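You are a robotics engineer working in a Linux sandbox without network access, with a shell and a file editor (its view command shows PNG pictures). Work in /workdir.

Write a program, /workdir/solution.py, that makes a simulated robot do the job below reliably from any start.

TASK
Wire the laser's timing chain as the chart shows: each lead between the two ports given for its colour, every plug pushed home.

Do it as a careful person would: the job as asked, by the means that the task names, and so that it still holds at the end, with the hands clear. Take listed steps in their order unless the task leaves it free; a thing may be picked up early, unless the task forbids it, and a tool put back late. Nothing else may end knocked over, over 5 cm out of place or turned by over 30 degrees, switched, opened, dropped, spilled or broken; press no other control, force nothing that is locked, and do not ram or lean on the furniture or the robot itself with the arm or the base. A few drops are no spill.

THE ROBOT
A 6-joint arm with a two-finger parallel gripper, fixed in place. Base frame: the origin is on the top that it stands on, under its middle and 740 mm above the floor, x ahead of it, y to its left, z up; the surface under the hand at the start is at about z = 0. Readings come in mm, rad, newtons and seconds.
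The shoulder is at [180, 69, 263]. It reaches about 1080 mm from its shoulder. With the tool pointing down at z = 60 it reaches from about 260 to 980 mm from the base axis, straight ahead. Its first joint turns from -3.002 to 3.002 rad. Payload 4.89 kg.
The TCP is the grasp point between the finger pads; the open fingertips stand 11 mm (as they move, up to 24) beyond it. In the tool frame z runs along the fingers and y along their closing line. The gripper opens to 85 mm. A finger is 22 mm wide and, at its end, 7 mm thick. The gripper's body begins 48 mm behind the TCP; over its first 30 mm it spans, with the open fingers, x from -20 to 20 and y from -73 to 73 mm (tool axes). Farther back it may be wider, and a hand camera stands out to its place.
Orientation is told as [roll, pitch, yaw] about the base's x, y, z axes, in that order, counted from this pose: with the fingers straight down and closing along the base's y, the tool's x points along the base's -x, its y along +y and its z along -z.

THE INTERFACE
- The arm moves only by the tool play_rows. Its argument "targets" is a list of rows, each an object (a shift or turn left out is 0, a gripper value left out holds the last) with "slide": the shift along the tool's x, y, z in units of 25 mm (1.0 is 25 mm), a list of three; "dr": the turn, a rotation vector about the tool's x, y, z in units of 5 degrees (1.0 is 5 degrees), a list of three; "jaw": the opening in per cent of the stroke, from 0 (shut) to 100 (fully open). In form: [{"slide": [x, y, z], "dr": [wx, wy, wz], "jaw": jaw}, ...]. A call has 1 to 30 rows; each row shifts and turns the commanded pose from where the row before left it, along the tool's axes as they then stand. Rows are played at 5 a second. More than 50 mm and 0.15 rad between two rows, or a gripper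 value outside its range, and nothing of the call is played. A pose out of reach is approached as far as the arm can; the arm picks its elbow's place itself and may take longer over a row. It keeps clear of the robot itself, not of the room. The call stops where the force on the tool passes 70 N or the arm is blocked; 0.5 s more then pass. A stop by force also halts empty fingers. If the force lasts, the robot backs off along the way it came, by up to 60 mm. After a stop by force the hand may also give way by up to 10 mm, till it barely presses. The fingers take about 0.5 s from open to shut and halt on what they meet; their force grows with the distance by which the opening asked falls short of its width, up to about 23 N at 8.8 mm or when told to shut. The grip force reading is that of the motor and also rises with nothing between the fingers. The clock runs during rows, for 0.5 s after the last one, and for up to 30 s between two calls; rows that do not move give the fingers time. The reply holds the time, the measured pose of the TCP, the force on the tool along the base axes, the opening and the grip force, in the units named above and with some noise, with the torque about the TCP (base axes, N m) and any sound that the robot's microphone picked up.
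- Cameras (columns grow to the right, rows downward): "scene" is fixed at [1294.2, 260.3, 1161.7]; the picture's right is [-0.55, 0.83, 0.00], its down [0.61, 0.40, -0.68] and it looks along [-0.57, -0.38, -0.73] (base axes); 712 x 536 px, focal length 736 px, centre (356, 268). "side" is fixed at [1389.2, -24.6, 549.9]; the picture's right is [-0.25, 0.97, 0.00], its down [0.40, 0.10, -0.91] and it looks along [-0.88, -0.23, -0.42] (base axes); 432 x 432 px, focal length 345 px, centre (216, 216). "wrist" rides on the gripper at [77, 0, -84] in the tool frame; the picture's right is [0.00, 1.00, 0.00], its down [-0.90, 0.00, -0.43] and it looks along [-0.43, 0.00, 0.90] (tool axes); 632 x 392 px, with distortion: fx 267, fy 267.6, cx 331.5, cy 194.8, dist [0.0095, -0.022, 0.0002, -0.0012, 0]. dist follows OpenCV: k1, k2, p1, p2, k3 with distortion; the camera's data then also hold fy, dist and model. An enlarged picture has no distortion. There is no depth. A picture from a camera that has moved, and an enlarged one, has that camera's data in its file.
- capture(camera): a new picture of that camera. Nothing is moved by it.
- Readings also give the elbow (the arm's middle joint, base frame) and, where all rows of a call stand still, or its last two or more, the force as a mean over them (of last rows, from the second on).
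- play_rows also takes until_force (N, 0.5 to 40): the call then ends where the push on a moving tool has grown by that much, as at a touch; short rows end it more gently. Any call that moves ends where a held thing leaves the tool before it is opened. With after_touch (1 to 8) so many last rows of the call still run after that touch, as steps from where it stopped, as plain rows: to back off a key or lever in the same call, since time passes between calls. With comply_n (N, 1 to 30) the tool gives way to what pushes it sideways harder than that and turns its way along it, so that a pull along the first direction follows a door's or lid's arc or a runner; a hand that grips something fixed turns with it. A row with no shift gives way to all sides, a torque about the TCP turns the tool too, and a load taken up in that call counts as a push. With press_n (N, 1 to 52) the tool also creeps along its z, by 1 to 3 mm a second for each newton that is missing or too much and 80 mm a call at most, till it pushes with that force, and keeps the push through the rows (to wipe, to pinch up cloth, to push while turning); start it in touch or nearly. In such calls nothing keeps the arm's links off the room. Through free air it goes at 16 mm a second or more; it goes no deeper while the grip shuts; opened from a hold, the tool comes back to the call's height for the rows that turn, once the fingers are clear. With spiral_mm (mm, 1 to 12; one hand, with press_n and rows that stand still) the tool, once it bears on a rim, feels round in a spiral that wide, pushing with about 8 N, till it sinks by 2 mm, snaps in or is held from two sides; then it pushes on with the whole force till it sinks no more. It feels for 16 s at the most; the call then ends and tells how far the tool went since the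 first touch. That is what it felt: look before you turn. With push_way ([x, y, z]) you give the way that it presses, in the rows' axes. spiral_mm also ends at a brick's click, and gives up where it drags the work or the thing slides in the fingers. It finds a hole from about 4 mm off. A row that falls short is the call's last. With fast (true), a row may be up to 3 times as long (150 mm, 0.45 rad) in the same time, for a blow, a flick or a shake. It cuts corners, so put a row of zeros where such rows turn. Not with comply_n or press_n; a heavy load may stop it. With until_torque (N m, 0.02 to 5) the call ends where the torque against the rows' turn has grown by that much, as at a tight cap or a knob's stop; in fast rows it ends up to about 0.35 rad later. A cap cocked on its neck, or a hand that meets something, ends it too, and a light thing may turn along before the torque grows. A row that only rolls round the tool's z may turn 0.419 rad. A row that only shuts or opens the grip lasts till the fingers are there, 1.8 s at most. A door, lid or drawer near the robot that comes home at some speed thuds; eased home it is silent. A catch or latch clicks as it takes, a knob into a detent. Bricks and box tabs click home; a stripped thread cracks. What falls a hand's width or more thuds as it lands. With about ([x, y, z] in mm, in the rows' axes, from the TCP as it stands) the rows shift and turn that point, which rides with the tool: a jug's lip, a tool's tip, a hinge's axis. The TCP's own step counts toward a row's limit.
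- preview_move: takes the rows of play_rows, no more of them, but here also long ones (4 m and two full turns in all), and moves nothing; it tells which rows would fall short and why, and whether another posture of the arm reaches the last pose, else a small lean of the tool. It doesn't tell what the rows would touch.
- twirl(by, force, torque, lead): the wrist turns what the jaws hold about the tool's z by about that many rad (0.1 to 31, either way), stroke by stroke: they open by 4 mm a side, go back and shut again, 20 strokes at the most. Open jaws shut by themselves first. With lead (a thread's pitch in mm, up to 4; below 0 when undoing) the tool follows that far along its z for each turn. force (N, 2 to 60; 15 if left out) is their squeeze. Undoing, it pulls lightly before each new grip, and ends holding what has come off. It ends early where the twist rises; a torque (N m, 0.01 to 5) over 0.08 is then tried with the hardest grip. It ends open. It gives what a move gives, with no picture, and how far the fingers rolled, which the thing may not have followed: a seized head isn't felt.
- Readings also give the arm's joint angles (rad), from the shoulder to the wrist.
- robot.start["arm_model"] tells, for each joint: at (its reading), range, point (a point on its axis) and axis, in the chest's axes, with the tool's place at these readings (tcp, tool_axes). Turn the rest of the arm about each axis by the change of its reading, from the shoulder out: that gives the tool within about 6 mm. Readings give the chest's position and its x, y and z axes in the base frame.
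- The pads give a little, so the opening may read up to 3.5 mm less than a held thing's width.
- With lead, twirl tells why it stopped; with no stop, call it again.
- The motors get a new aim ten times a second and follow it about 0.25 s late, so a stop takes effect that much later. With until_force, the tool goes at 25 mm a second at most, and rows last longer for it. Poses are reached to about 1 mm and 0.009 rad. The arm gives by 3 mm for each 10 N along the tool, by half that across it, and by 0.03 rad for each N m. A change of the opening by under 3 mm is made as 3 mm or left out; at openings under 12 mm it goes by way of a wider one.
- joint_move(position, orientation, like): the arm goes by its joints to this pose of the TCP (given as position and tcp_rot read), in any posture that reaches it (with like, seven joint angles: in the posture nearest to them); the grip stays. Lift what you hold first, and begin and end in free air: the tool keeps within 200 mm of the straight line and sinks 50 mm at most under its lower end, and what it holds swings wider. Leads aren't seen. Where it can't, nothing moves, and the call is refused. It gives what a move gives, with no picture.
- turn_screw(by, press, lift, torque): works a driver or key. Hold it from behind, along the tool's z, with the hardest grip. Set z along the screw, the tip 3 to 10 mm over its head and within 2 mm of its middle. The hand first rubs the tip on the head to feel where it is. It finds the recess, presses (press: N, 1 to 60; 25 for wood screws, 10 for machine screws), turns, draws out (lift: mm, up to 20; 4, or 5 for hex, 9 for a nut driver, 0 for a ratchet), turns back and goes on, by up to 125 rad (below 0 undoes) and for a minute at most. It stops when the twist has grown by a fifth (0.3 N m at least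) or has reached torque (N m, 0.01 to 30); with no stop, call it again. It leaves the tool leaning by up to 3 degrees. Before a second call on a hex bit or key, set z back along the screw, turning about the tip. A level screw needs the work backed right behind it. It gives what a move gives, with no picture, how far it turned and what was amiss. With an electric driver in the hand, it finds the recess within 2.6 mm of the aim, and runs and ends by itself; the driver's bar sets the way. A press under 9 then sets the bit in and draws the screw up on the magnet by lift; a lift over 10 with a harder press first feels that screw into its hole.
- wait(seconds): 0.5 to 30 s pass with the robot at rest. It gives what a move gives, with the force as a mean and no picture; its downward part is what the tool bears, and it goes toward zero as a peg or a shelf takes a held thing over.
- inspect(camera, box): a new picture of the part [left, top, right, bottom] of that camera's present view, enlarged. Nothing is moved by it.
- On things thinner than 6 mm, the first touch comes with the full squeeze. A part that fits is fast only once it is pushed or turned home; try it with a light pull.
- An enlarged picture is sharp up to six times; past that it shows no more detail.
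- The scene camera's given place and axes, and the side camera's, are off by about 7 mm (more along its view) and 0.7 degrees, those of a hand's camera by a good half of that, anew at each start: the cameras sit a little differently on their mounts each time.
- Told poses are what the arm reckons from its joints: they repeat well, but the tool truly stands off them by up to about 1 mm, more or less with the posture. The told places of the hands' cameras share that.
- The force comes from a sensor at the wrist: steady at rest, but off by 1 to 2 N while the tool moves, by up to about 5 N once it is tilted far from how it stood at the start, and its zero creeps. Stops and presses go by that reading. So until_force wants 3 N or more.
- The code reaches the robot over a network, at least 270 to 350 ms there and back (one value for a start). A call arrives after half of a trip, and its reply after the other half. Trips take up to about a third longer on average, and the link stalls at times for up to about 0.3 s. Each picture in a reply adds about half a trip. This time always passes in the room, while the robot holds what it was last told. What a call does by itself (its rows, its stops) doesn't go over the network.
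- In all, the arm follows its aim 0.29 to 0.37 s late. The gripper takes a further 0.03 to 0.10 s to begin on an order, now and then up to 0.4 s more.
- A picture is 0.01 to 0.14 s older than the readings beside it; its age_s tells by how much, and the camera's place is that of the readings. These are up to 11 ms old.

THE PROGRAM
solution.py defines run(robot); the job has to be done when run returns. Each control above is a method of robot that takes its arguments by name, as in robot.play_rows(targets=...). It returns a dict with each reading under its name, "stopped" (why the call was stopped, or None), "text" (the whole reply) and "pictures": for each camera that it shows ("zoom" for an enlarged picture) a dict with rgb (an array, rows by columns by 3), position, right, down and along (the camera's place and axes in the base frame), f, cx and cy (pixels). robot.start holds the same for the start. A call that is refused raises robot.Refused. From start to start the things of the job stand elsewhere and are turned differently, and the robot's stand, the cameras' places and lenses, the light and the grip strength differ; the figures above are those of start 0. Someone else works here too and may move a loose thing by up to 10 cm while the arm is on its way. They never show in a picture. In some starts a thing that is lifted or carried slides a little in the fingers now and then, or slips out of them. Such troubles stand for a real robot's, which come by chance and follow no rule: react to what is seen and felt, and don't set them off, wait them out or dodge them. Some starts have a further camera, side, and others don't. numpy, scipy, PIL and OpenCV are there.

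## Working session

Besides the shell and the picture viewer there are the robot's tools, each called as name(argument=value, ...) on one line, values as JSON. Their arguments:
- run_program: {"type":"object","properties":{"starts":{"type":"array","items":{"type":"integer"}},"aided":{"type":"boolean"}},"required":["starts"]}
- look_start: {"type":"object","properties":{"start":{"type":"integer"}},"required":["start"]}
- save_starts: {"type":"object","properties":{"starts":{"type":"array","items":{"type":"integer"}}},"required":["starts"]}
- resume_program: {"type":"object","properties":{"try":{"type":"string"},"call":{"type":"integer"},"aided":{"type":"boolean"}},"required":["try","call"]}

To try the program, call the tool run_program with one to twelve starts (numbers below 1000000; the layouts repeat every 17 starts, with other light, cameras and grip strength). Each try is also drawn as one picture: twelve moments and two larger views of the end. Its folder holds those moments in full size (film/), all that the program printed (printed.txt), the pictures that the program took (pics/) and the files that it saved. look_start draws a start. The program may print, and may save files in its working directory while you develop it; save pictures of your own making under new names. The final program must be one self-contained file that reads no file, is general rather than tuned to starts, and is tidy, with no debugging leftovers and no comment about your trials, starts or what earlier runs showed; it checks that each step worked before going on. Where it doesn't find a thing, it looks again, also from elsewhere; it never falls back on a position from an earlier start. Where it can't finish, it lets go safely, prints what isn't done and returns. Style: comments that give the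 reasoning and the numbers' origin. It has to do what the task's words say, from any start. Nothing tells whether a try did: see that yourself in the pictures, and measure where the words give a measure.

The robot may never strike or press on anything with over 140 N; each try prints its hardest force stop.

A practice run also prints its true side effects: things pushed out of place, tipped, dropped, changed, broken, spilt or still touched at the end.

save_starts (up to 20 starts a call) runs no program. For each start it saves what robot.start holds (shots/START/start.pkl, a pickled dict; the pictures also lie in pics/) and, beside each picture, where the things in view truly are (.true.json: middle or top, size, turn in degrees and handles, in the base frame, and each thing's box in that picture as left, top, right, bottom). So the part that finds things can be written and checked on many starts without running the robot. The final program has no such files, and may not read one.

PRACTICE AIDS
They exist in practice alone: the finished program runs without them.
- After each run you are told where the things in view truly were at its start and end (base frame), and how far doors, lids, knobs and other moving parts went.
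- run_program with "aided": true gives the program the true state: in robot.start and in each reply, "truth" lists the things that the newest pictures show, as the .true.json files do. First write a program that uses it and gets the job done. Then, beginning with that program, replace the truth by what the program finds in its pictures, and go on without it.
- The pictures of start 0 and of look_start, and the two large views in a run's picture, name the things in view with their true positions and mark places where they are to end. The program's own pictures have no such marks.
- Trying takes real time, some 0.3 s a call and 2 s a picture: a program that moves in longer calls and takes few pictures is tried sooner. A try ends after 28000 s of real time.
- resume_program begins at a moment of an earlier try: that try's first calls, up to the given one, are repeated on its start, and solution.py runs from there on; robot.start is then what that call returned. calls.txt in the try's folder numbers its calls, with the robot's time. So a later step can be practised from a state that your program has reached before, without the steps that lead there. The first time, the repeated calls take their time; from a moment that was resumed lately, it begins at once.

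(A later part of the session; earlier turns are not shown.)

View /workdir/dev/m1.png

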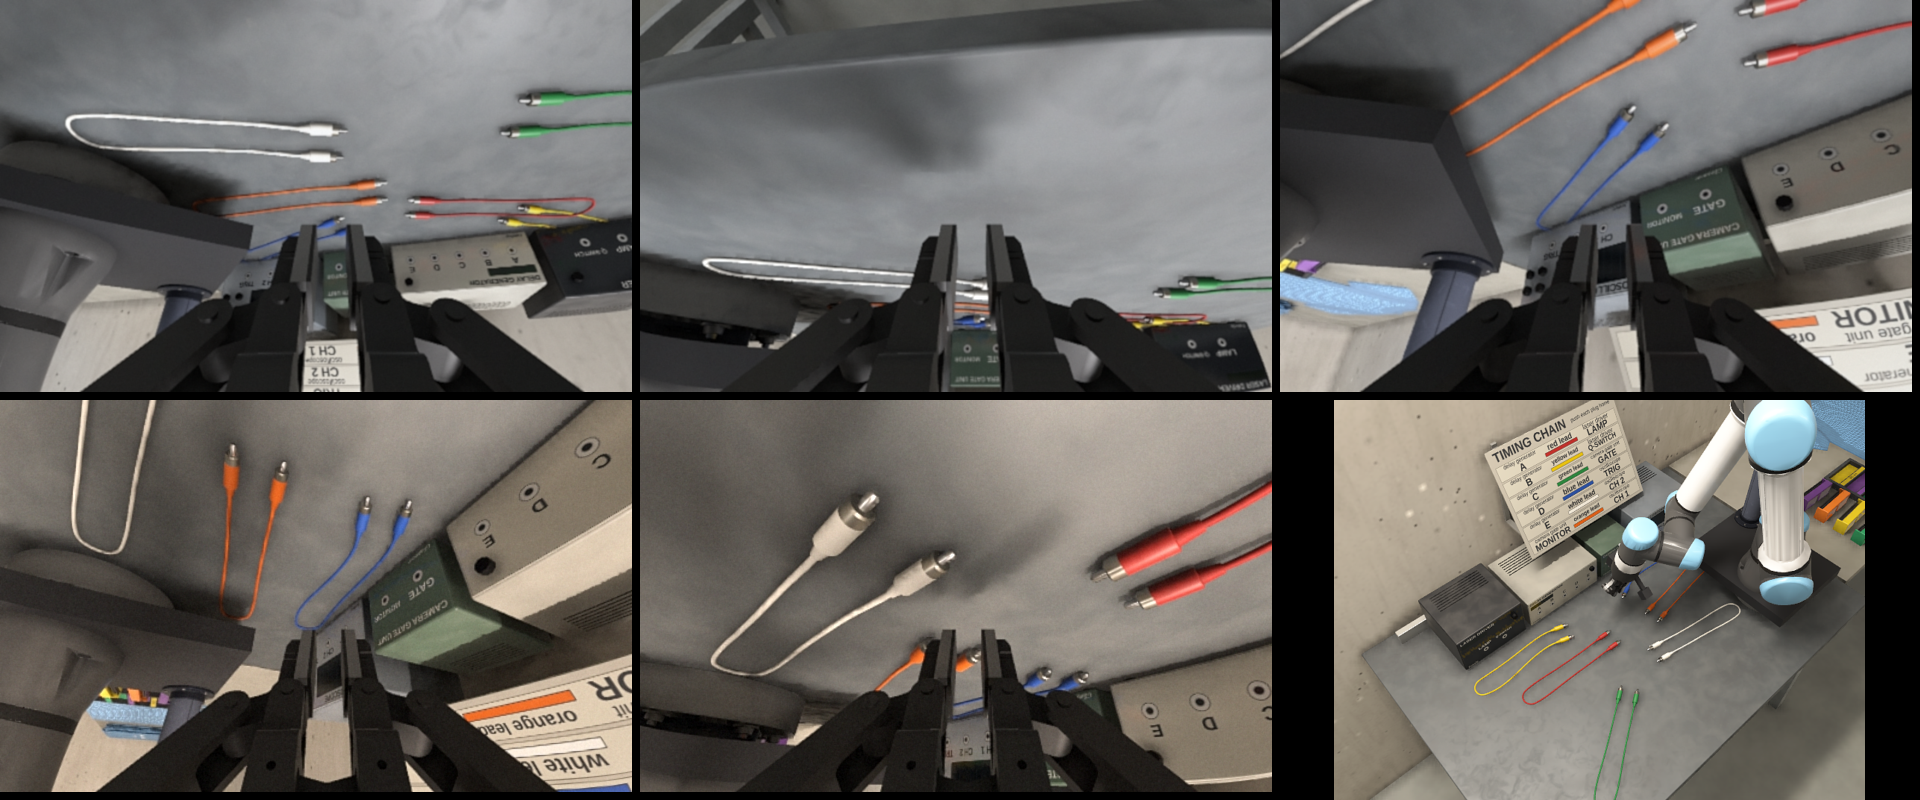

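```bash
cd /workdir; ls; ls dev dev/parts runs; cat dev/parts/10_head.py dev/parts/20_view.py
```

```text
__pycache__
dev
pics
runs
shots
solution.py
start0
dev:
base.py
build.sh
cam.py
exp_survey.py
harness.py
info.py
logs.py
m1.png
m2.png
m3.png
montage.py
parts
replay.py
show.py
sol.py
t1.py
t2.py
t3.py
t4.py
t5.py
t6.py

dev/parts:
10_head.py
20_view.py
30_ports.py
40_arm.py
60_survey.py

runs:
002_start9
003_start0
004_start0
005_start0
006_start0
006_start4
006_start7
007_start2
007_start4
007_start7
"""Wire the laser's timing chain.

Lengths are in mm, angles in rad and forces in N, in the robot's base frame unless said otherwise.
"""
import itertools
import math
from dataclasses import dataclass, field, replace

import cv2
import numpy as np
from scipy.optimize import least_squares
from scipy.spatial.transform import Rotation

deg = math.radians
UP = np.array([0.0, 0.0, 1.0])

# The chart: each lead's colour and its two ports.
CHART = {
    "red": ("A", "LAMP"),
    "yellow": ("B", "Q-SWITCH"),
    "green": ("C", "GATE"),
    "blue": ("D", "TRIG"),
    "white": ("E", "CH 2"),
    "orange": ("MONITOR", "CH 1"),
}

# The instruments, measured on rectified pictures of their panels. In an instrument's own frame u runs along
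# the panel (to the left as one faces it) from its middle, n out of the panel, and z up from the bench.
# name: (middle in the row's frame, width, height, ports' u, knobs' u and z)
INSTRUMENTS = {
    "laser driver": (250.0, 210.0, 128.0, {"LAMP": 30.0, "Q-SWITCH": -30.0}, [(-75.0, 100.0)]),
    "delay generator": (0.0, 250.0, 104.0, {"A": 90.0, "B": 45.0, "C": 0.0, "D": -45.0, "E": -90.0}, [(-100.0, 83.0)]),
    "gate unit": (-205.0, 130.0, 104.0, {"GATE": 30.0, "MONITOR": -30.0}, []),
    "oscilloscope": (-395.0, 220.0, 144.0, {"CH 1": 60.0, "CH 2": 5.0, "TRIG": -50.0},
                     [(u, z) for u in (-55.0, -83.0) for z in (87.0, 113.0)]),
}
INSTRUMENT_DEPTH = 200.0
KNOB_RADIUS, KNOB_LENGTH = 7.0, 10.0
PORT_HEIGHT, HOLE_RADIUS, RING_RADIUS = 40.0, 3.25, 7.45

# A plug, measured on enlarged pictures, from its tip backward: pin, metal collar, coloured barrel, boot.
PIN_END, COLLAR_END, BARREL_END, BOOT_END = 9.0, 17.0, 41.0, 52.0
PIN_RADIUS, PLUG_RADIUS, BOOT_RADII, CABLE_RADIUS = 2.5, 6.5, (4.4, 3.2), 2.0

STROKE = 85.0
FINGER_END = 24.0  # the nearly shut fingertips stand this far beyond the TCP
FINGER_HALF_WIDTH = 11.0


def unit(v):
    return v / np.linalg.norm(v, axis=-1, keepdims=True)


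def level(heading):
    """The level direction with this heading."""
    return np.array([math.cos(heading), math.sin(heading), 0.0])


def wrap(angle):
    return (angle + math.pi) % math.tau - math.pi


@dataclass
class Frame:
    """A place and turn on the bench, with local coordinates (u, n, z)."""
    x: float
    y: float
    turn: float

    @property
    def axes(self):
        return np.array([level(self.turn), level(self.turn + math.pi / 2), UP])

    def to_base(self, local):
        return np.asarray(local, float) @ self.axes + [self.x, self.y, 0.0]

    def to_local(self, points):
        return (np.asarray(points, float) - [self.x, self.y, 0.0]) @ self.axes.T

    def shifted(self, u):
        return Frame(*self.to_base([u, 0.0, 0.0])[:2], self.turn)

    @property
    def inward(self):
        """The heading that points into a panel of this frame."""
        return self.turn - math.pi / 2


# ----------------------------------------------------------------------------------------------- pictures

class View:
    """A picture with its camera. `error` corrects the told camera: a turn and a shift in its own axes."""

    def __init__(self, picture, error=np.zeros(6)):
        self.rgb = picture["rgb"]
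        left, _, right = np.linalg.svd([picture["right"], picture["down"], picture["along"]])
        self.told_axes, self.told_place = left @ right, np.array(picture["position"], float)
        self.focal = np.array([picture["f"], picture.get("fy", picture["f"])], float)
        self.centre = np.array([picture["cx"], picture["cy"]], float)
        self.dist = picture.get("dist")
        self.correct(error)

    def correct(self, error):
        self.axes = Rotation.from_rotvec(error[:3]).as_matrix() @ self.told_axes
        self.place = self.told_place + error[3:] @ self.told_axes

    def _distort(self, xy):
        if self.dist is None:
            return xy
        k1, k2, p1, p2, k3 = self.dist
        x, y = xy[..., 0], xy[..., 1]
        r2 = np.minimum(x * x + y * y, 2.6)  # the polynomial folds back beyond the picture's corners
        gain = 1 + r2 * (k1 + r2 * (k2 + r2 * k3))
        return np.stack([x * gain + 2 * p1 * x * y + p2 * (r2 + 2 * x * x),
                         y * gain + p1 * (r2 + 2 * y * y) + 2 * p2 * x * y], -1)

    def project(self, points):
        local = (np.asarray(points, float) - self.place) @ self.axes.T
        return self._distort(local[..., :2] / np.maximum(local[..., 2:], 1e-3)) * self.focal + self.centre

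    def ray(self, pixels):
        xy = seen = (np.asarray(pixels, float) - self.centre) / self.focal
        for _ in range(0 if self.dist is None else 20):
            xy = xy + seen - self._distort(xy)
        return unit(np.concatenate([xy, np.ones_like(xy[..., :1])], -1) @ self.axes)

    def at_height(self, pixels, z):
        """Where the rays through these pixels meet the level z."""
        ray = self.ray(pixels)
        return self.place + ray * (z - self.place[2]) / ray[..., 2:]

    def scale(self, point):
        """Pixels per mm at this point."""
        return self.focal[0] / max((point - self.place) @ self.axes[2], 1.0)

    def shows(self, pixels, margin=0):
        height, width = self.rgb.shape[:2]
        return ((pixels >= margin) & (pixels <= np.array([width, height]) - 1 - margin)).all(-1)


def sample(image, pixels):
    """The image's values at pixels of any array shape, interpolated."""
    flat = np.clip(pixels, -10, 5000).astype(np.float32).reshape(-1, 2)
    count = len(flat)
    flat = np.resize(flat, (-(-count // 1024), 1024, 2))  # remap takes maps of limited side length only
    values = cv2.remap(image, flat, None, cv2.INTER_LINEAR, borderMode=cv2.BORDER_REPLICATE)
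    return values.reshape(-1, *image.shape[2:])[:count].reshape(pixels.shape[:-1] + image.shape[2:])


def blur(image, sigma):
    return cv2.GaussianBlur(image.astype(np.float32), (0, 0), sigma)


def peaks(score, least, radius):
    """(row, column) of the local maxima of at least that score, the best first."""
    top = cv2.dilate(score, np.ones((2 * radius + 1,) * 2, np.uint8))
    found = np.argwhere((score >= top) & (score >= least))
    return found[np.argsort(-score[tuple(found.T)])]


def grid(*axes):
    return np.stack(np.meshgrid(*axes, indexing="ij"), -1).reshape(-1, len(axes))
```

```bash
cd /workdir; cat dev/parts/30_ports.py
```

```text
# ---------------------------------------------------------------------------------- instruments and ports

# The row of instruments as coarse patches of colour: (u's, n's, z's, RGB) in the frame of the delay generator.
ROW_PATCHES = [
    (range(190, 330, 45), [-40, -100], [128], (90, 90, 95)),      # laser driver: top, front
    (range(190, 330, 45), [10], [60], (38, 40, 45)),
    (range(-105, 106, 35), [-15, -50], [104], (215, 215, 205)),   # delay generator: top, front
    (range(-105, 106, 35), [0], [25, 60], (165, 165, 152)),
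    (range(-255, -150, 25), [-15, -50], [104], (120, 155, 130)),  # gate unit: top, front
    (range(-255, -150, 25), [0], [25, 60], (70, 100, 82)),
    (range(-480, -300, 35), [-15, -50], [144], (150, 160, 178)),  # oscilloscope: top, front, screen
    (range(-480, -300, 35), [0], [25], (135, 142, 155)),
    (range(-410, -300, 35), [0], [104], (30, 33, 38)),
    (range(-450, 130, 50), [40, 150], [0], (110, 115, 120)),      # the bench before them
]


def tones(rgb):
    """Lightness, greenness and warmth in logarithms: exposure and colour cast only add constants to them."""
    red, green, blue = np.moveaxis(np.log(np.asarray(rgb, np.float32) + 8), -1, 0)
    return np.stack([(red + green + blue) / 3, green - (red + blue) / 2, red - blue], -1)


def guess_row(view):
    """The row's frame, to a few cm, from a fixed camera's picture, and how well it matches (1 at best)."""
    points = np.concatenate([grid(u, n, z) for u, n, z, _ in ROW_PATCHES]).astype(float)
    wanted = tones([rgb for u, n, z, rgb in ROW_PATCHES for _ in grid(u, n, z)])
    wanted = unit((wanted - wanted.mean(0)).T).T
    image = tones(blur(view.rgb, 1.5))

    def match(frames):
        x, y, cos, sin = frames[:, :1], frames[:, 1:2], np.cos(frames[:, 2:]), np.sin(frames[:, 2:])
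        u, n, z = points.T
        seen = sample(image, view.project(np.stack([x + cos * u - sin * n, y + sin * u + cos * n, 0 * x + z], -1)))
        seen -= seen.mean(1, keepdims=True)
        return ((seen * wanted).sum(1) / (np.linalg.norm(seen, axis=1) + 1e-3)).mean(1)

    # Try the gate unit's green top at each of the greenest places within the arm's reach, in every turn.
    places = grid(np.arange(-700, 1100, 20.0), np.arange(-1100, 1100, 20.0), [INSTRUMENTS["gate unit"][2]])
    pixels = view.project(places)
    green = np.where(view.shows(pixels), sample(blur(image[..., 1], 6.0), pixels), -1)
    places = places[np.argsort(-green)[:300]]
    tried = [np.column_stack([places[:, :2] - Frame(0, 0, turn).to_base([-205, -30, 0])[:2], np.full(300, turn)])
             for turn in np.radians(np.arange(-180, 180, 5))]
    best = np.concatenate(tried)[np.concatenate([match(frames) for frames in tried]).argmax()]
    near = best + grid(np.arange(-30, 31, 5), np.arange(-30, 31, 5), np.radians(np.arange(-6, 7, 1.5)))
    score = match(near)
    return Frame(*near[np.argsort(-score)[:20]].mean(0)), score.max()


def find_rings(view, frame, u_range, z_range):
    """Pixels of what looks like a port on this part of a panel's plane, the best first, with their scores."""
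    step = 0.5
    us, zs = np.arange(u_range[0] - 7, u_range[1] + 7.1, step), np.arange(z_range[0] - 7, z_range[1] + 7.1, step)
    pixels = view.project(frame.to_base(grid(us, [0.0], zs))).reshape(len(us), len(zs), 2)
    light = sample(np.log(blur(view.rgb.mean(2), 0.7) + 10), pixels)
    radius = np.hypot(*np.mgrid[-14:15, -14:15]) * step
    inside = (radius <= 6.6).astype(np.float32)  # what lies outside the ring differs from panel to panel
    wanted = blur(radius > HOLE_RADIUS, 1.5)
    wanted = (wanted - (wanted * inside).sum() / inside.sum()) * inside
    mean, square = (cv2.filter2D(v, -1, inside / inside.sum()) for v in (light, light * light))
    # The constant keeps faint mottling from scoring like a hole.
    spread = np.sqrt(np.maximum(square - mean * mean, 0) + 0.05 ** 2)
    score = cv2.filter2D(light, -1, wanted / np.linalg.norm(wanted)) / (spread * math.sqrt(inside.sum()))
    score[~view.shows(pixels, 2)] = 0
    score, pixels = score[14:-14, 14:-14], pixels[14:-14, 14:-14]
    return [(pixels[i, j], score[i, j]) for i, j in peaks(score, 0.7, 8)]


def centre_ring(view, frame, pixel):
    """The exact pixel of a port's middle, from the edges of its hole and ring; None if they don't fit."""
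    ray, normal = view.ray(pixel), frame.axes[1]
    middle = view.place - ray * frame.to_local(view.place)[1] / (ray @ normal)
    light = np.log(blur(view.rgb.mean(2), max(0.6, 0.15 * view.scale(middle))) + 10)
    angles = np.linspace(0, math.tau, 48, endpoint=False)
    spokes = np.outer(np.cos(angles), frame.axes[0]) + np.outer(np.sin(angles), UP)
    for reach in (1.5, 0.8):
        offsets = np.linspace(-reach, reach, 41)
        rows, misses = [], []
        for index, (radius, sign) in enumerate([(HOLE_RADIUS, 1), (RING_RADIUS, -1)]):
            profile = sample(light, view.project(middle + spokes[:, None] * (radius + offsets)[:, None]))
            slope = sign * np.gradient(profile, offsets, axis=1)
            best = slope.argmax(1)
            clear = (best > 0) & (best < 40) & (slope.max(1) > 0.08)
            # Unknowns: the middle's shift, and each edge's radius, which blur changes a little.
            rows.append(np.column_stack([np.cos(angles), np.sin(angles), np.tile(np.eye(2)[index], (48, 1))])[clear])
            misses.append(offsets[best][clear])
        rows, misses = np.concatenate(rows), np.concatenate(misses)
        if len(rows) < 36:
            return None
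        fit = least_squares(lambda x: np.append(rows @ x - misses, x[2:]), np.zeros(4), loss="cauchy", f_scale=0.15)
        middle = middle + fit.x[0] * frame.axes[0] + fit.x[1] * UP
    return view.project(middle) if (np.abs(fit.fun[:-2]) < 0.3).sum() >= 36 else None


class Bench:
    """The instruments: where their ports are, and what room they leave to the arm."""

    def __init__(self, row):
        self.frames = {name: row.shifted(spec[0]) for name, spec in INSTRUMENTS.items()}
        self.owner = {port: name for name, spec in INSTRUMENTS.items() for port in spec[3]}
        self.port_height = PORT_HEIGHT

    @property
    def row(self):
        return self.frames["delay generator"]

    def panel(self, port):
        return self.frames[self.owner[port]]

    def port(self, port):
        return self.panel(port).to_base([INSTRUMENTS[self.owner[port]][3][port], 0.0, self.port_height])

    def see_port(self, view, port, within):
        """The pixel of that port, sought so many mm around where it should be, or None."""
        panel = self.panel(port)
        u, _, z = panel.to_local(self.port(port))
        for pixel, _ in find_rings(view, panel, (u - within, u + within), (z - within, z + within))[:2]:
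            pixel = centre_ring(view, panel, pixel)
            if pixel is not None:
                return pixel
        return None

    def fit_row(self, view):
        """Shift and turn the row so that its pattern of ports lies on the rings in a wide picture."""
        rings = find_rings(view, self.row, (-520, 200), (-20, 100))[:60]
        if len(rings) < 5:
            return False
        spots = view.at_height(np.array([pixel for pixel, _ in rings]), PORT_HEIGHT)
        us = np.array([middle + u for name, (middle, _, _, ports, _) in INSTRUMENTS.items()
                       for u in ports.values() if name != "laser driver"])
        best, best_score = None, 4.0  # five ports at least: fewer could be shifted along the row by a port
        for (a, b), (ua, ub) in itertools.product(itertools.permutations(spots, 2), itertools.combinations(us, 2)):
            if not 80 < ua - ub < 280 or abs(math.dist(a, b) / (ua - ub) - 1) > 0.04:
                continue
            turn = math.atan2(a[1] - b[1], a[0] - b[0])
            frame = Frame(*((a + b) / 2 - level(turn) * (ua + ub) / 2)[:2], turn)
            if abs(wrap(turn - self.row.turn)) > deg(15) or math.hypot(frame.x - self.row.x, frame.y - self.row.y) > 110:
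                continue
            miss = np.linalg.norm(frame.to_base(grid(us, [0], [PORT_HEIGHT]))[:, None] - spots, axis=2).min(1)
            score = np.maximum(1 - (miss / 8) ** 2, 0).sum()
            if score > best_score:
                best, best_score = frame, score
        if best is not None:
            self.frames = Bench(best).frames
        return best is not None

    def fit_pair(self, view, name):
        """Place an instrument with two ports, which may stand out of line, by the best such pair of rings."""
        frame, (left, right) = self.frames[name], INSTRUMENTS[name][3].values()
        rings = [(view.at_height(pixel, self.port_height), score)
                 for pixel, score in find_rings(view, frame, (-150, 170), (-50, 80))[:30]]
        best, best_score = None, 0.0
        for (a, score_a), (b, score_b) in itertools.permutations(rings, 2):
            found = Frame(*((a + b) / 2)[:2], math.atan2(a[1] - b[1], a[0] - b[0]))
            u, n, _ = frame.to_local((a + b) / 2)
            if abs(math.dist(a, b) - left + right) < 3 and abs(wrap(found.turn - frame.turn)) < deg(40) \
                    and -60 < u < 120 and -60 < n < 130 and score_a + score_b > best_score:
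                best, best_score = found, score_a + score_b
        if best is not None:
            self.frames[name] = best
        return best is not None

    def adjust(self, sightings):
        """Fit the instruments' frames and the hand camera's error to (view, port, pixel) sightings.

        Returns that error and each sighting's miss in mm.
        """
        views = list({id(view): view for view, _, _ in sightings}.values())
        # Each instrument is counted from the row's frame, so one that isn't seen yet moves with the row.
        others = [name for name in self.frames if self.frames[name] is not self.row]
        start = np.concatenate([np.zeros(6), [PORT_HEIGHT, self.row.x, self.row.y, self.row.turn]] + [
            [*self.row.to_local([f.x, f.y, 0])[:2], f.turn - self.row.turn] for f in map(self.frames.get, others)])
        # The camera's error is told as about 0.4 degrees and 4 mm; the arm's own as up to 1 mm.
        spread = np.concatenate([[deg(0.4)] * 3, [4.0] * 3, [0.5, 20.0, 20.0, deg(5)]] + [[6.0, 6.0, deg(2)]] * 3)

        def misses(x):
            for view in views:
                view.correct(x[:6])
            self.port_height, row = x[6], Frame(*x[7:10])
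            self.frames["delay generator"] = row
            for name, (u, n, turn) in zip(others, x[10:].reshape(-1, 3)):
                self.frames[name] = Frame(*row.to_base([u, n, 0])[:2], row.turn + turn)
            ports = {port: self.port(port) for port in self.owner}
            return np.array([(view.project(ports[port]) - pixel) / view.scale(ports[port])
                             for view, port, pixel in sightings])

        fit = least_squares(lambda x: np.append(misses(x).ravel() / 0.3, (x - start) / spread), start,
                            x_scale=spread, loss="soft_l1", f_scale=2.0)
        return fit.x[:6], np.linalg.norm(misses(fit.x), axis=1)

    def distance(self, points):
        """Each point's distance from the instruments, their knobs and the chart (below 0 inside)."""
        def from_box(local, middle, half):
            beyond = np.abs(local - middle) - half
            return np.linalg.norm(np.maximum(beyond, 0), axis=-1) + np.minimum(beyond.max(-1), 0)

        # The chart's lower edge is 85 mm behind the panels and 165 mm up; it leans back by over 30 degrees.
        _, n, z = np.moveaxis(self.row.to_local(points), -1, 0)
        least = np.maximum(n + 80, (n + 80) * math.cos(deg(30)) + (z - 165) * math.sin(deg(30)))
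        for name, (_, width, height, _, knobs) in INSTRUMENTS.items():
            local = self.frames[name].to_local(points)
            least = np.minimum(least, from_box(local, [0, -INSTRUMENT_DEPTH / 2, 0],
                                               [width / 2, INSTRUMENT_DEPTH / 2, height]))
            for u, z in knobs:
                least = np.minimum(least, from_box(local, [u, 0, z], [KNOB_RADIUS, KNOB_LENGTH, KNOB_RADIUS]))
        return least
```

```bash
cd /workdir; cat dev/parts/40_arm.py dev/parts/60_survey.py; cat dev/build.sh dev/harness.py dev/exp_survey.py dev/replay.py dev/logs.py dev/montage.py
```

```text
# ------------------------------------------------------------------------------------------------ the arm

TOOL_DOWN = np.diag([-1.0, 1.0, -1.0])


@dataclass(frozen=True)
class Pose:
    """A pose of the TCP. The camera is at the hand's back, and `heading` is the level way to its front.

    `tilt` swings the fingers forward from straight down; `roll` then turns the hand about the heading.
    """
    place: np.ndarray
    heading: float
    tilt: float = 0.0
    roll: float = 0.0

    @staticmethod
    def of(place, axes):
        heading, roll, pitch = Rotation.from_matrix(axes @ TOOL_DOWN).as_euler("ZXY")
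        return Pose(np.array(place, float), heading, -pitch, roll)

    @property
    def axes(self):
        """The tool's axes as columns."""
        return Rotation.from_euler("ZXY", [self.heading, self.roll, -self.tilt]).as_matrix() @ TOOL_DOWN

    def to_base(self, tool_points):
        return self.place + np.asarray(tool_points) @ self.axes.T

    def to_tool(self, points):
        return (np.asarray(points) - self.place) @ self.axes

    def moved(self, shift):
        return replace(self, place=self.place + shift)

    def putting(self, tool_point, at):
        """The same attitude, placed so that this point of the tool comes to lie there."""
        return replace(self, place=at - self.axes @ tool_point)

    def toward(self, other, share):
        return Pose(*(a + (b - a) * share for a, b in zip(vars(self).values(), vars(other).values())))


def box_points(xs, ys, zs):
    """Points about 6 mm apart on the surface of a box."""
    points = grid(*(np.linspace(a, b, 2 + int(abs(b - a) / 6)) for a, b in (xs, ys, zs)))
    return points[((points == points.min(0)) | (points == points.max(0))).any(1)]


def hand_points(opening):
    """The hand's outline in the tool frame, for openings up to 40 mm, measured on pictures from its sides."""
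    y = opening / 2
    finger = np.concatenate([
        box_points((-11, 11), (y, y + 6.5), (-13, FINGER_END)),  # pad
        box_points((-7, 7), (y + 6.5, y + 13), (-13, 17)),       # its back
        box_points((-15, 15), (y, y + 18), (-38, -13)),          # lower knuckle
        box_points((-20, 20), (0, y + 14), (-88, -38)),          # inner link
        box_points((-14, 14), (y + 18, y + 35), (-45, -19)),     # outer link, in two steps
        box_points((-14, 14), (y + 18, 62 + y / 3), (-80, -42)),
    ])
    angle, z = grid(np.linspace(0, math.tau, 32), np.linspace(-200, -100, 11)).T
    return np.concatenate([finger, finger * [1, -1, 1],
                           np.column_stack([40 * np.cos(angle), 40 * np.sin(angle), z]),  # body
                           box_points((-55, -32), (-18, 18), (-123, -81)),                # box at the front
                           box_points((64, 98), (-15, 15), (-118, -82))])                 # camera


class Arm:
    """Moves the arm by poses, and takes the hand camera's pictures."""

    def __init__(self, robot):
        self.robot = robot
        self.reading = robot.start
        model = robot.start["arm_model"]
        points, axes = np.array(model["point"]), np.array(model["axis"])
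        wrist = points[5] + axes[5] * ((points[6] - points[5]) @ axes[5])  # where the last two axes cross
        self.pivot = points[0] * [1, 1, 0]
        self.tool_length = math.dist(wrist, model["tcp"])
        self.side_offset = (wrist - points[0]) @ axes[1]
        self.twist_limit = model["range"][6][1] - deg(2)
        self.wide = View(robot.start["pictures"]["wrist"])
        self.camera_place = self.now.to_tool(self.wide.told_place)
        self.camera_axes = self.wide.told_axes @ self.now.axes
        self.camera_error = np.zeros(6)
        self.aim = self.unwound(self.now)  # rows go on from the commanded pose, not from the one reached
        self.jaw = robot.start["grip_width"]
        self.bench = None

    @property
    def now(self):
        return Pose.of(self.reading["position"],
                       Rotation.from_euler("xyz", self.reading["tcp_rot"]).as_matrix() @ TOOL_DOWN)

    @property
    def force(self):
        return np.array(self.reading.get("mean force", self.reading["ft_force"]), float)

    @property
    def width(self):
        return self.reading["grip_width"]

    def _wrist(self, pose):
        """For the elbow-up posture: the wrist's middle, the first joint's angle and the two axes before the last."""
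        along = pose.axes[:, 2]
        middle = pose.place - along * self.tool_length
        x, y, _ = middle - self.pivot
        swing = math.atan2(y, x) - math.asin(min(self.side_offset / max(math.hypot(x, y), 1.0), 1.0))
        side = level(swing + math.pi / 2)
        return middle, swing, side, unit(np.cross(side, along))

    def twist(self, pose):
        """The last joint's angle in this pose."""
        _, _, _, inward = self._wrist(pose)
        axes = pose.axes
        zero = np.cross(axes[:, 2], inward)
        return math.atan2(np.cross(zero, axes[:, 1]) @ axes[:, 2], zero @ axes[:, 1])

    def unwound(self, pose):
        """The pose with its heading counted so that going evenly between such poses keeps the last joint in range."""
        heading = self._wrist(pose)[1] - self.twist(pose)
        return replace(pose, heading=heading + wrap(pose.heading - heading))

    def clearance(self, pose, hand):
        """How far the hand (these points of it) and the wrist's housings stay from the instruments and chart."""
        middle, _, side, inward = self._wrist(pose)
        # The housings as balls of 55 mm radius: the middle one is 100 mm long, the next reaches 140 mm aside.
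        balls = [middle + inward * a - side * b for a, b in ((0, 0), (50, 0), (100, 0), (100, 70), (100, 140))]
        return min(self.bench.distance(pose.to_base(hand)).min(), self.bench.distance(np.array(balls)).min() - 55)

    @staticmethod
    def _steps(start, way, step, turn):
        """The poses along the way, at most so far and so much turned from one another."""
        steps = []
        for a, b in zip([start] + way, way):
            angle = math.hypot(b.heading - a.heading, b.tilt - a.tilt) + abs(b.roll - a.roll)
            count = max(1, math.ceil(math.dist(a.place, b.place) / step), math.ceil(angle / turn))
            steps += [a.toward(b, (i + 1) / count) for i in range(count)]
        return steps

    @staticmethod
    def _rows(start, steps):
        return [{"slide": (a.to_tool(b.place) / 25).tolist(),
                 "dr": (Rotation.from_matrix(a.axes.T @ b.axes).as_rotvec() / deg(5)).tolist()}
                for a, b in zip([start] + steps, steps)]

    def reaches(self, way):
        """Whether the arm can follow this way from where it is without meeting itself or a joint's end."""
        way = [self.unwound(pose) for pose in way]
        if any(abs(self.twist(pose)) > self.twist_limit for pose in way):
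            return False
        for coarse in (1, 1.5, 2.5, 5):  # a preview takes 30 rows at most
            steps = self._steps(self.aim, way, 40 * coarse, 0.2 * coarse)
            if len(steps) <= 30:
                break
        try:
            return "would fall short" not in self.robot.preview_move(targets=self._rows(self.aim, steps))
        except self.robot.Refused:
            return False

    def move(self, way, step=45.0, turn=0.14, jaw=None, **options):
        """Go through these poses, `step` mm a row; True if nothing stopped the arm."""
        steps = self._steps(self.aim, [self.unwound(pose) for pose in way], step, turn)
        self.jaw = self.jaw if jaw is None else jaw
        while steps:
            part, steps = steps[:30], steps[30:]
            rows = self._rows(self.aim, part)
            if jaw is not None:
                rows[0]["jaw"] = 100 * jaw / STROKE
            self.reading = self.robot.play_rows(targets=rows, **options)
            now = self.unwound(self.now)
            if self.reading["stopped"] and "until_force" in options:
                # The commanded pose now lies on the way, as far along as the tool got.
                passed = self._steps(self.aim, part, 0.2, 0.02)
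                self.aim = min([self.aim] + passed, key=lambda pose: math.dist(pose.place, now.place))
                return False
            if self.reading["stopped"] or "short" in self.reading["text"]:
                self.aim = now
                return False
            self.aim = part[-1]
        return True

    def grip(self, opening):
        self.jaw = opening
        self.reading = self.robot.play_rows(targets=[{"jaw": 100 * opening / STROKE}])

    def route(self, goal, margin=12.0):
        """A way to the goal that keeps clear of the instruments and that the arm can follow, or None."""
        goal, hand = self.unwound(goal), hand_points(min(self.jaw, 40.0))
        if abs(self.twist(goal)) > self.twist_limit:
            return None
        margin = min(margin, self.clearance(self.aim, hand) - 1, self.clearance(goal, hand) - 1)
        # If the straight way won't do, go by the open middle of the bench, lower or higher.
        half = self.aim.toward(goal, 0.5)
        u, n, z = self.bench.row.to_local(half.place)
        detours = [[self.unwound(replace(half, place=self.bench.row.to_base([max(u, least_u), max(n, least_n), z + up])))]
                   for least_u, least_n, up in ((-500, 130, 0), (-150, 130, 30), (-50, 200, 60), (50, 250, 150))]
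        for way in [[]] + detours:
            way = way + [goal]
            if all(self.clearance(pose, hand) >= margin for pose in self._steps(self.aim, way, 20.0, 0.15)) \
                    and self.reaches(way):
                return way
        return None

    def travel(self, goals, least_clearance=15.0, **how):
        """Go to the first of these poses that is clear and in reach; True if the arm got there."""
        hand = hand_points(min(self.jaw, 40.0))
        for goal in goals:
            way = self.route(goal) if self.clearance(goal, hand) >= least_clearance else None
            if way:
                return self.move(way, **how)
        return False

    def viewpoint(self, target, heading, elevation, distance, drop=0.0):
        """The pose that looks at the target along this heading, so steeply down and from so far.

        The target then lies by `drop` off the picture's middle, away from the fingers.
        """
        steepness = math.atan2(self.camera_axes[2, 2], -self.camera_axes[2, 0])
        sight = level(heading) * math.cos(elevation) - UP * math.sin(elevation)
        return Pose(target, heading, steepness - elevation + drop).putting(self.camera_place, target - sight * distance)

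    def look(self, points=None):
        """A picture of the hand camera, enlarged to these points if any are given, with the TCP's pose as `pose`."""
        box = None
        if points is not None:
            now = self.now
            self.wide.told_axes, self.wide.told_place = self.camera_axes @ now.axes.T, now.to_base(self.camera_place)
            self.wide.correct(self.camera_error)
            pixels, size = self.wide.project(np.reshape(points, (-1, 3))), np.array(self.wide.rgb.shape[1::-1])
            pixels = np.clip(pixels, 0, size)
            # Keep the picture's own proportions; enlarging more than six times shows nothing more.
            half = size * min(max((np.ptp(pixels, axis=0) / size).max(), 1 / 6), 1) / 2
            middle = np.clip((pixels.min(0) + pixels.max(0)) / 2, half, size - half)
            if half[0] < 0.4 * size[0]:
                box = [round(v) for v in (*(middle - half), *(middle + half))]
        if box:
            picture = self.robot.inspect(camera="wrist", box=box)["pictures"]["zoom"]
        else:
            picture = self.robot.capture(camera="wrist")["pictures"]["wrist"]
        view = View(picture, self.camera_error)
        axes = view.told_axes.T @ self.camera_axes
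        view.pose = Pose.of(view.told_place - axes @ self.camera_place, axes)
        return view


# ------------------------------------------------------------------------------------------------ the job

class Unfinished(Exception):
    """The job can't be carried on."""


def around(point, radius):
    return point + grid(*[[-radius, radius]] * 3)


def survey(arm):
    """Find the instruments and their ports, and calibrate the hand camera on them."""
    robot = arm.robot
    guesses = [guess_row(View(picture)) for name, picture in robot.start["pictures"].items() if name != "wrist"]
    for row, _ in sorted(guesses, key=lambda guess: -guess[1]):
        bench = arm.bench = Bench(row)
        # Stay far off at first: this guess may be 50 mm out.
        for u, elevation in ((-80, 38), (-20, 46), (-140, 42)):
            target = row.to_base([u, 0, PORT_HEIGHT])
            if arm.travel([arm.viewpoint(target, row.inward - deg(aside), deg(elevation), 330) for aside in (0, 15, 30)],
                          least_clearance=70, jaw=STROKE) \
                    and bench.fit_row(arm.look(row.to_base(grid([u - 220, u + 220], [0], [0, 80])))):
                break
        else:
            continue
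        break
    else:
        raise Unfinished("the instruments were not found")

    for aside, elevation in ((0, 45), (-15, 38), (15, 52)):
        frame = bench.frames["laser driver"]
        target = frame.to_base([0, 20, PORT_HEIGHT])
        if arm.travel([arm.viewpoint(target, frame.inward + deg(aside), deg(elevation), 290)], least_clearance=60) \
                and bench.fit_pair(arm.look(frame.to_base(grid([-110, 130], [-20, 70], [PORT_HEIGHT]))), "laser driver"):
            break
    else:
        raise Unfinished("the laser driver's ports were not found")

    # Views from different sides and heights tell the camera's error apart from the ports' places.
    # (ports, turn from straight on, elevation, distance)
    stations = [(("LAMP", "Q-SWITCH"), -25, 35, 220), (("LAMP", "Q-SWITCH"), 35, 35, 220),
                (("A", "B", "C", "D", "E"), 35, 38, 250), (("A", "B", "C", "D", "E"), 0, 60, 250),
                (("A", "B", "C", "D", "E"), -40, 30, 240), (("D", "E", "GATE", "MONITOR"), 0, 38, 210),
                (("GATE", "MONITOR"), -40, 32, 200), (("CH 1", "CH 2", "TRIG"), -50, 28, 270),
                (("CH 1", "CH 2", "TRIG"), -10, 50, 240)]
    sightings = []

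    def sight(ports, aside, elevation, distance):
        places = np.array([bench.port(port) for port in ports])
        goals = [arm.viewpoint(places.mean(0), bench.panel(ports[0]).inward + deg(aside - more), deg(elevation + up),
                               distance + back, deg(drop))
                 for more, up, back, drop in ((0, 0, 0, 0), (15, 5, 20, 0), (25, 10, 30, -10), (35, 10, 60, -15))]
        if arm.travel(goals, least_clearance=25):
            view = arm.look([around(place, 20) for place in places])
            pixels = {port: bench.see_port(view, port, 15) for port in ports}
            sightings.extend((view, port, pixel) for port, pixel in pixels.items() if pixel is not None)

    for count, station in enumerate(stations):
        sight(*station)
        if count > 2 and sightings:
            arm.camera_error, _ = bench.adjust(sightings)
    for aside, elevation in ((-20, 45), (10, 42), (-35, 40), (None, None)):
        arm.camera_error, misses = bench.adjust(sightings)
        good = [port for (_, port, _), miss in zip(sightings, misses) if miss < 1.5]
        unsure = [ports for _, _, _, ports, _ in INSTRUMENTS.values() if sum(good.count(port) > 1 for port in ports) < 2]
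        if not unsure:
            return bench
        if aside is None:
            raise Unfinished(f"the ports {[port for ports in unsure for port in ports]} were not seen well")
        for ports in unsure:
            sight(tuple(ports), aside, elevation, 240)


#!/bin/bash
# usage: build.sh [experiment.py|final]
cd /workdir/dev
if [ "$1" = final ]; then cat parts/*.py > ../solution.py; else cat parts/*.py $1 harness.py > ../solution.py; fi
cat parts/*.py > sol.py
python3 -m py_compile ../solution.py && wc -l ../solution.py

# ===================== development harness (not part of the final program) =====================
import pickle as _pickle, time as _time
np.set_printoptions(precision=2, suppress=True, linewidth=200)
class _Recorder:
    def __init__(self, robot):
        self._r = robot; self.Refused = robot.Refused; self.start = robot.start; self.calls = 0
        self._f = open('log.pkl', 'wb'); self._put('start', {}, robot.start)
    def _put(self, name, kw, rep):
        if isinstance(rep, dict):
            rep = dict(rep)
            rep['pictures'] = {k: dict(v, rgb=cv2.imencode('.webp', v['rgb'], [cv2.IMWRITE_WEBP_QUALITY, 97])[1]) for k, v in rep.get('pictures', {}).items()}
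        _pickle.dump((name, kw, rep), self._f); self._f.flush()
    def __getattr__(self, name):
        def call(**kw):
            try: rep = getattr(self._r, name)(**kw)
            except self.Refused as e:
                self._put(name, kw, str(e)); print('REFUSED', name, e); raise
            self.calls += 1
            self._put(name, kw, rep)
            return rep
        return call
_real_run = run
def run(robot):
    t = _time.time(); c = _time.process_time()
    try: _real_run(_Recorder(robot))
    finally: print('real %.0f s, cpu %.0f s' % (_time.time() - t, _time.process_time() - c))
def run(robot):
    arm=Arm(robot)
    bench=survey(arm)
    row=bench.row
    print('err',np.degrees(arm.camera_error[:3]),arm.camera_error[3:],'row',round(row.x,1),round(row.y,1),round(math.degrees(row.turn),2),'base at',row.to_local([0,0,0]))
    arm.grip(13)
    for p,h in [([380,-200,200],-150),([420,-100,60],-140),([200,-330,200],-170)]:
        if abs(row.turn)<.3 and p[1]<-300: continue
        ok=arm.travel([Pose(np.array(p,float),deg(h),deg(30))]); v=arm.look(); print(ok,p)
    arm.travel([Pose(row.to_base([-100,110,90]),row.inward,deg(15))])
    import re
    for port in ['TRIG','CH 2','CH 1']:
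        print(port)
        for tilt in (5,12,18,25,32,40):
            out=[]
            for roll in (0,15,30,45,55,65,75,85):
                f=bench.panel(port); g=np.array([0,0,FINGER_END]); P=Pose(np.zeros(3),f.inward,deg(tilt),deg(-roll))
                end=P.putting(g,bench.port(port)+f.axes[1]*20); pre=end.moved(f.axes[1]*14)
                way=[arm.unwound(w) for w in [replace(pre,place=row.to_base([-100,90,70])),pre.moved(f.axes[0]*100+[0,0,20]),pre,end]]
                steps=arm._steps(arm.aim,way,50,.3)
                t=robot.preview_move(targets=arm._rows(arm.aim,steps))['text']
                m=re.search(r'short by ([\d.]+)',t); rows=re.search(r'row ([\d, ]+)\(',t)
                last=rows and int(rows.group(1).split(',')[-1])==len(steps)
                out.append('%-16s'%((('X' if last else 'p')+m.group(1)[:-2]+('A' if 'another' in t else '')+('b' if 'body' in t else '?') if m else 'OK')+' c%d'%arm.clearance(end,hand_points(13))))
            print('%3d'%tilt,''.join(out))
import logs, numpy as np
class Refused(Exception): pass
class End(Exception): pass
class Replay:
    Refused=Refused
    def __init__(s,d):
        s.L=logs.read(d); s.start=s.L[0][2]; s.i=0
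    def __getattr__(s,name):
        def call(**kw):
            s.i+=1
            if s.i>=len(s.L): raise End('log end')
            n,k,rep=s.L[s.i]
            if n!=name: raise End(f'diverged at {s.i}: {name} vs {n}')
            if isinstance(rep,str): raise Refused(rep)
            return rep
        return call
import pickle, cv2, numpy as np, sys
def read(d,pics=True):
    out=[]
    with open(f'/workdir/runs/{d}/log.pkl','rb') as f:
        while True:
            try: n,kw,rep=pickle.load(f)
            except Exception: break
            if pics and isinstance(rep,dict):
                for p in rep['pictures'].values(): p['rgb']=cv2.imdecode(p['rgb'],1)
            out.append((n,kw,rep))
    return out
if __name__=='__main__':
    L=read(sys.argv[1],False); a=int(sys.argv[2]); b=int(sys.argv[3]) if len(sys.argv)>3 else len(L)
    for i,(n,kw,rep) in list(enumerate(L))[a:b]:
        if isinstance(rep,str): print(i,n,'REFUSED',rep); continue
        if n=='preview_move': print(i,'preview',len(kw['targets']),rep['text'][:260]); continue
        if 'position' in rep: print(i,n,len(kw.get('targets',[])),{k:v for k,v in kw.items() if k!='targets'},'t',rep['clock'],rep['position'],rep['tcp_rot'],'F',rep['ft_force'],'w',rep['grip_width'],(rep['stopped'] or '')[:60],{k:v for k,v in rep.items() if k not in ('position','tcp_rot','ft_force','ft_torque','grip_width','gripper_force','clock','joint angles','elbow','chest position','chest axes','text','pictures','stopped','truth','mean force','arm_model') and 'joints allow' not in k})
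        else: print(i,n,kw)
import sys, cv2, numpy as np
def montage(files, cols, out, scale=1.0):
    ims=[cv2.imread(f) if isinstance(f,str) else f for f in files]
    ims=[cv2.resize(i,None,fx=scale,fy=scale,interpolation=cv2.INTER_AREA if scale<1 else cv2.INTER_CUBIC) for i in ims]
    h=max(i.shape[0] for i in ims); w=max(i.shape[1] for i in ims)
    rows=(len(ims)+cols-1)//cols
    M=np.zeros((rows*h,cols*w,3),np.uint8)
    for k,i in enumerate(ims):
        r,c=divmod(k,cols); M[r*h:r*h+i.shape[0],c*w:c*w+i.shape[1]]=i
    cv2.imwrite(out,M)
if __name__=='__main__':
    montage(sys.argv[4:],int(sys.argv[2]),sys.argv[1],float(sys.argv[3]))
```

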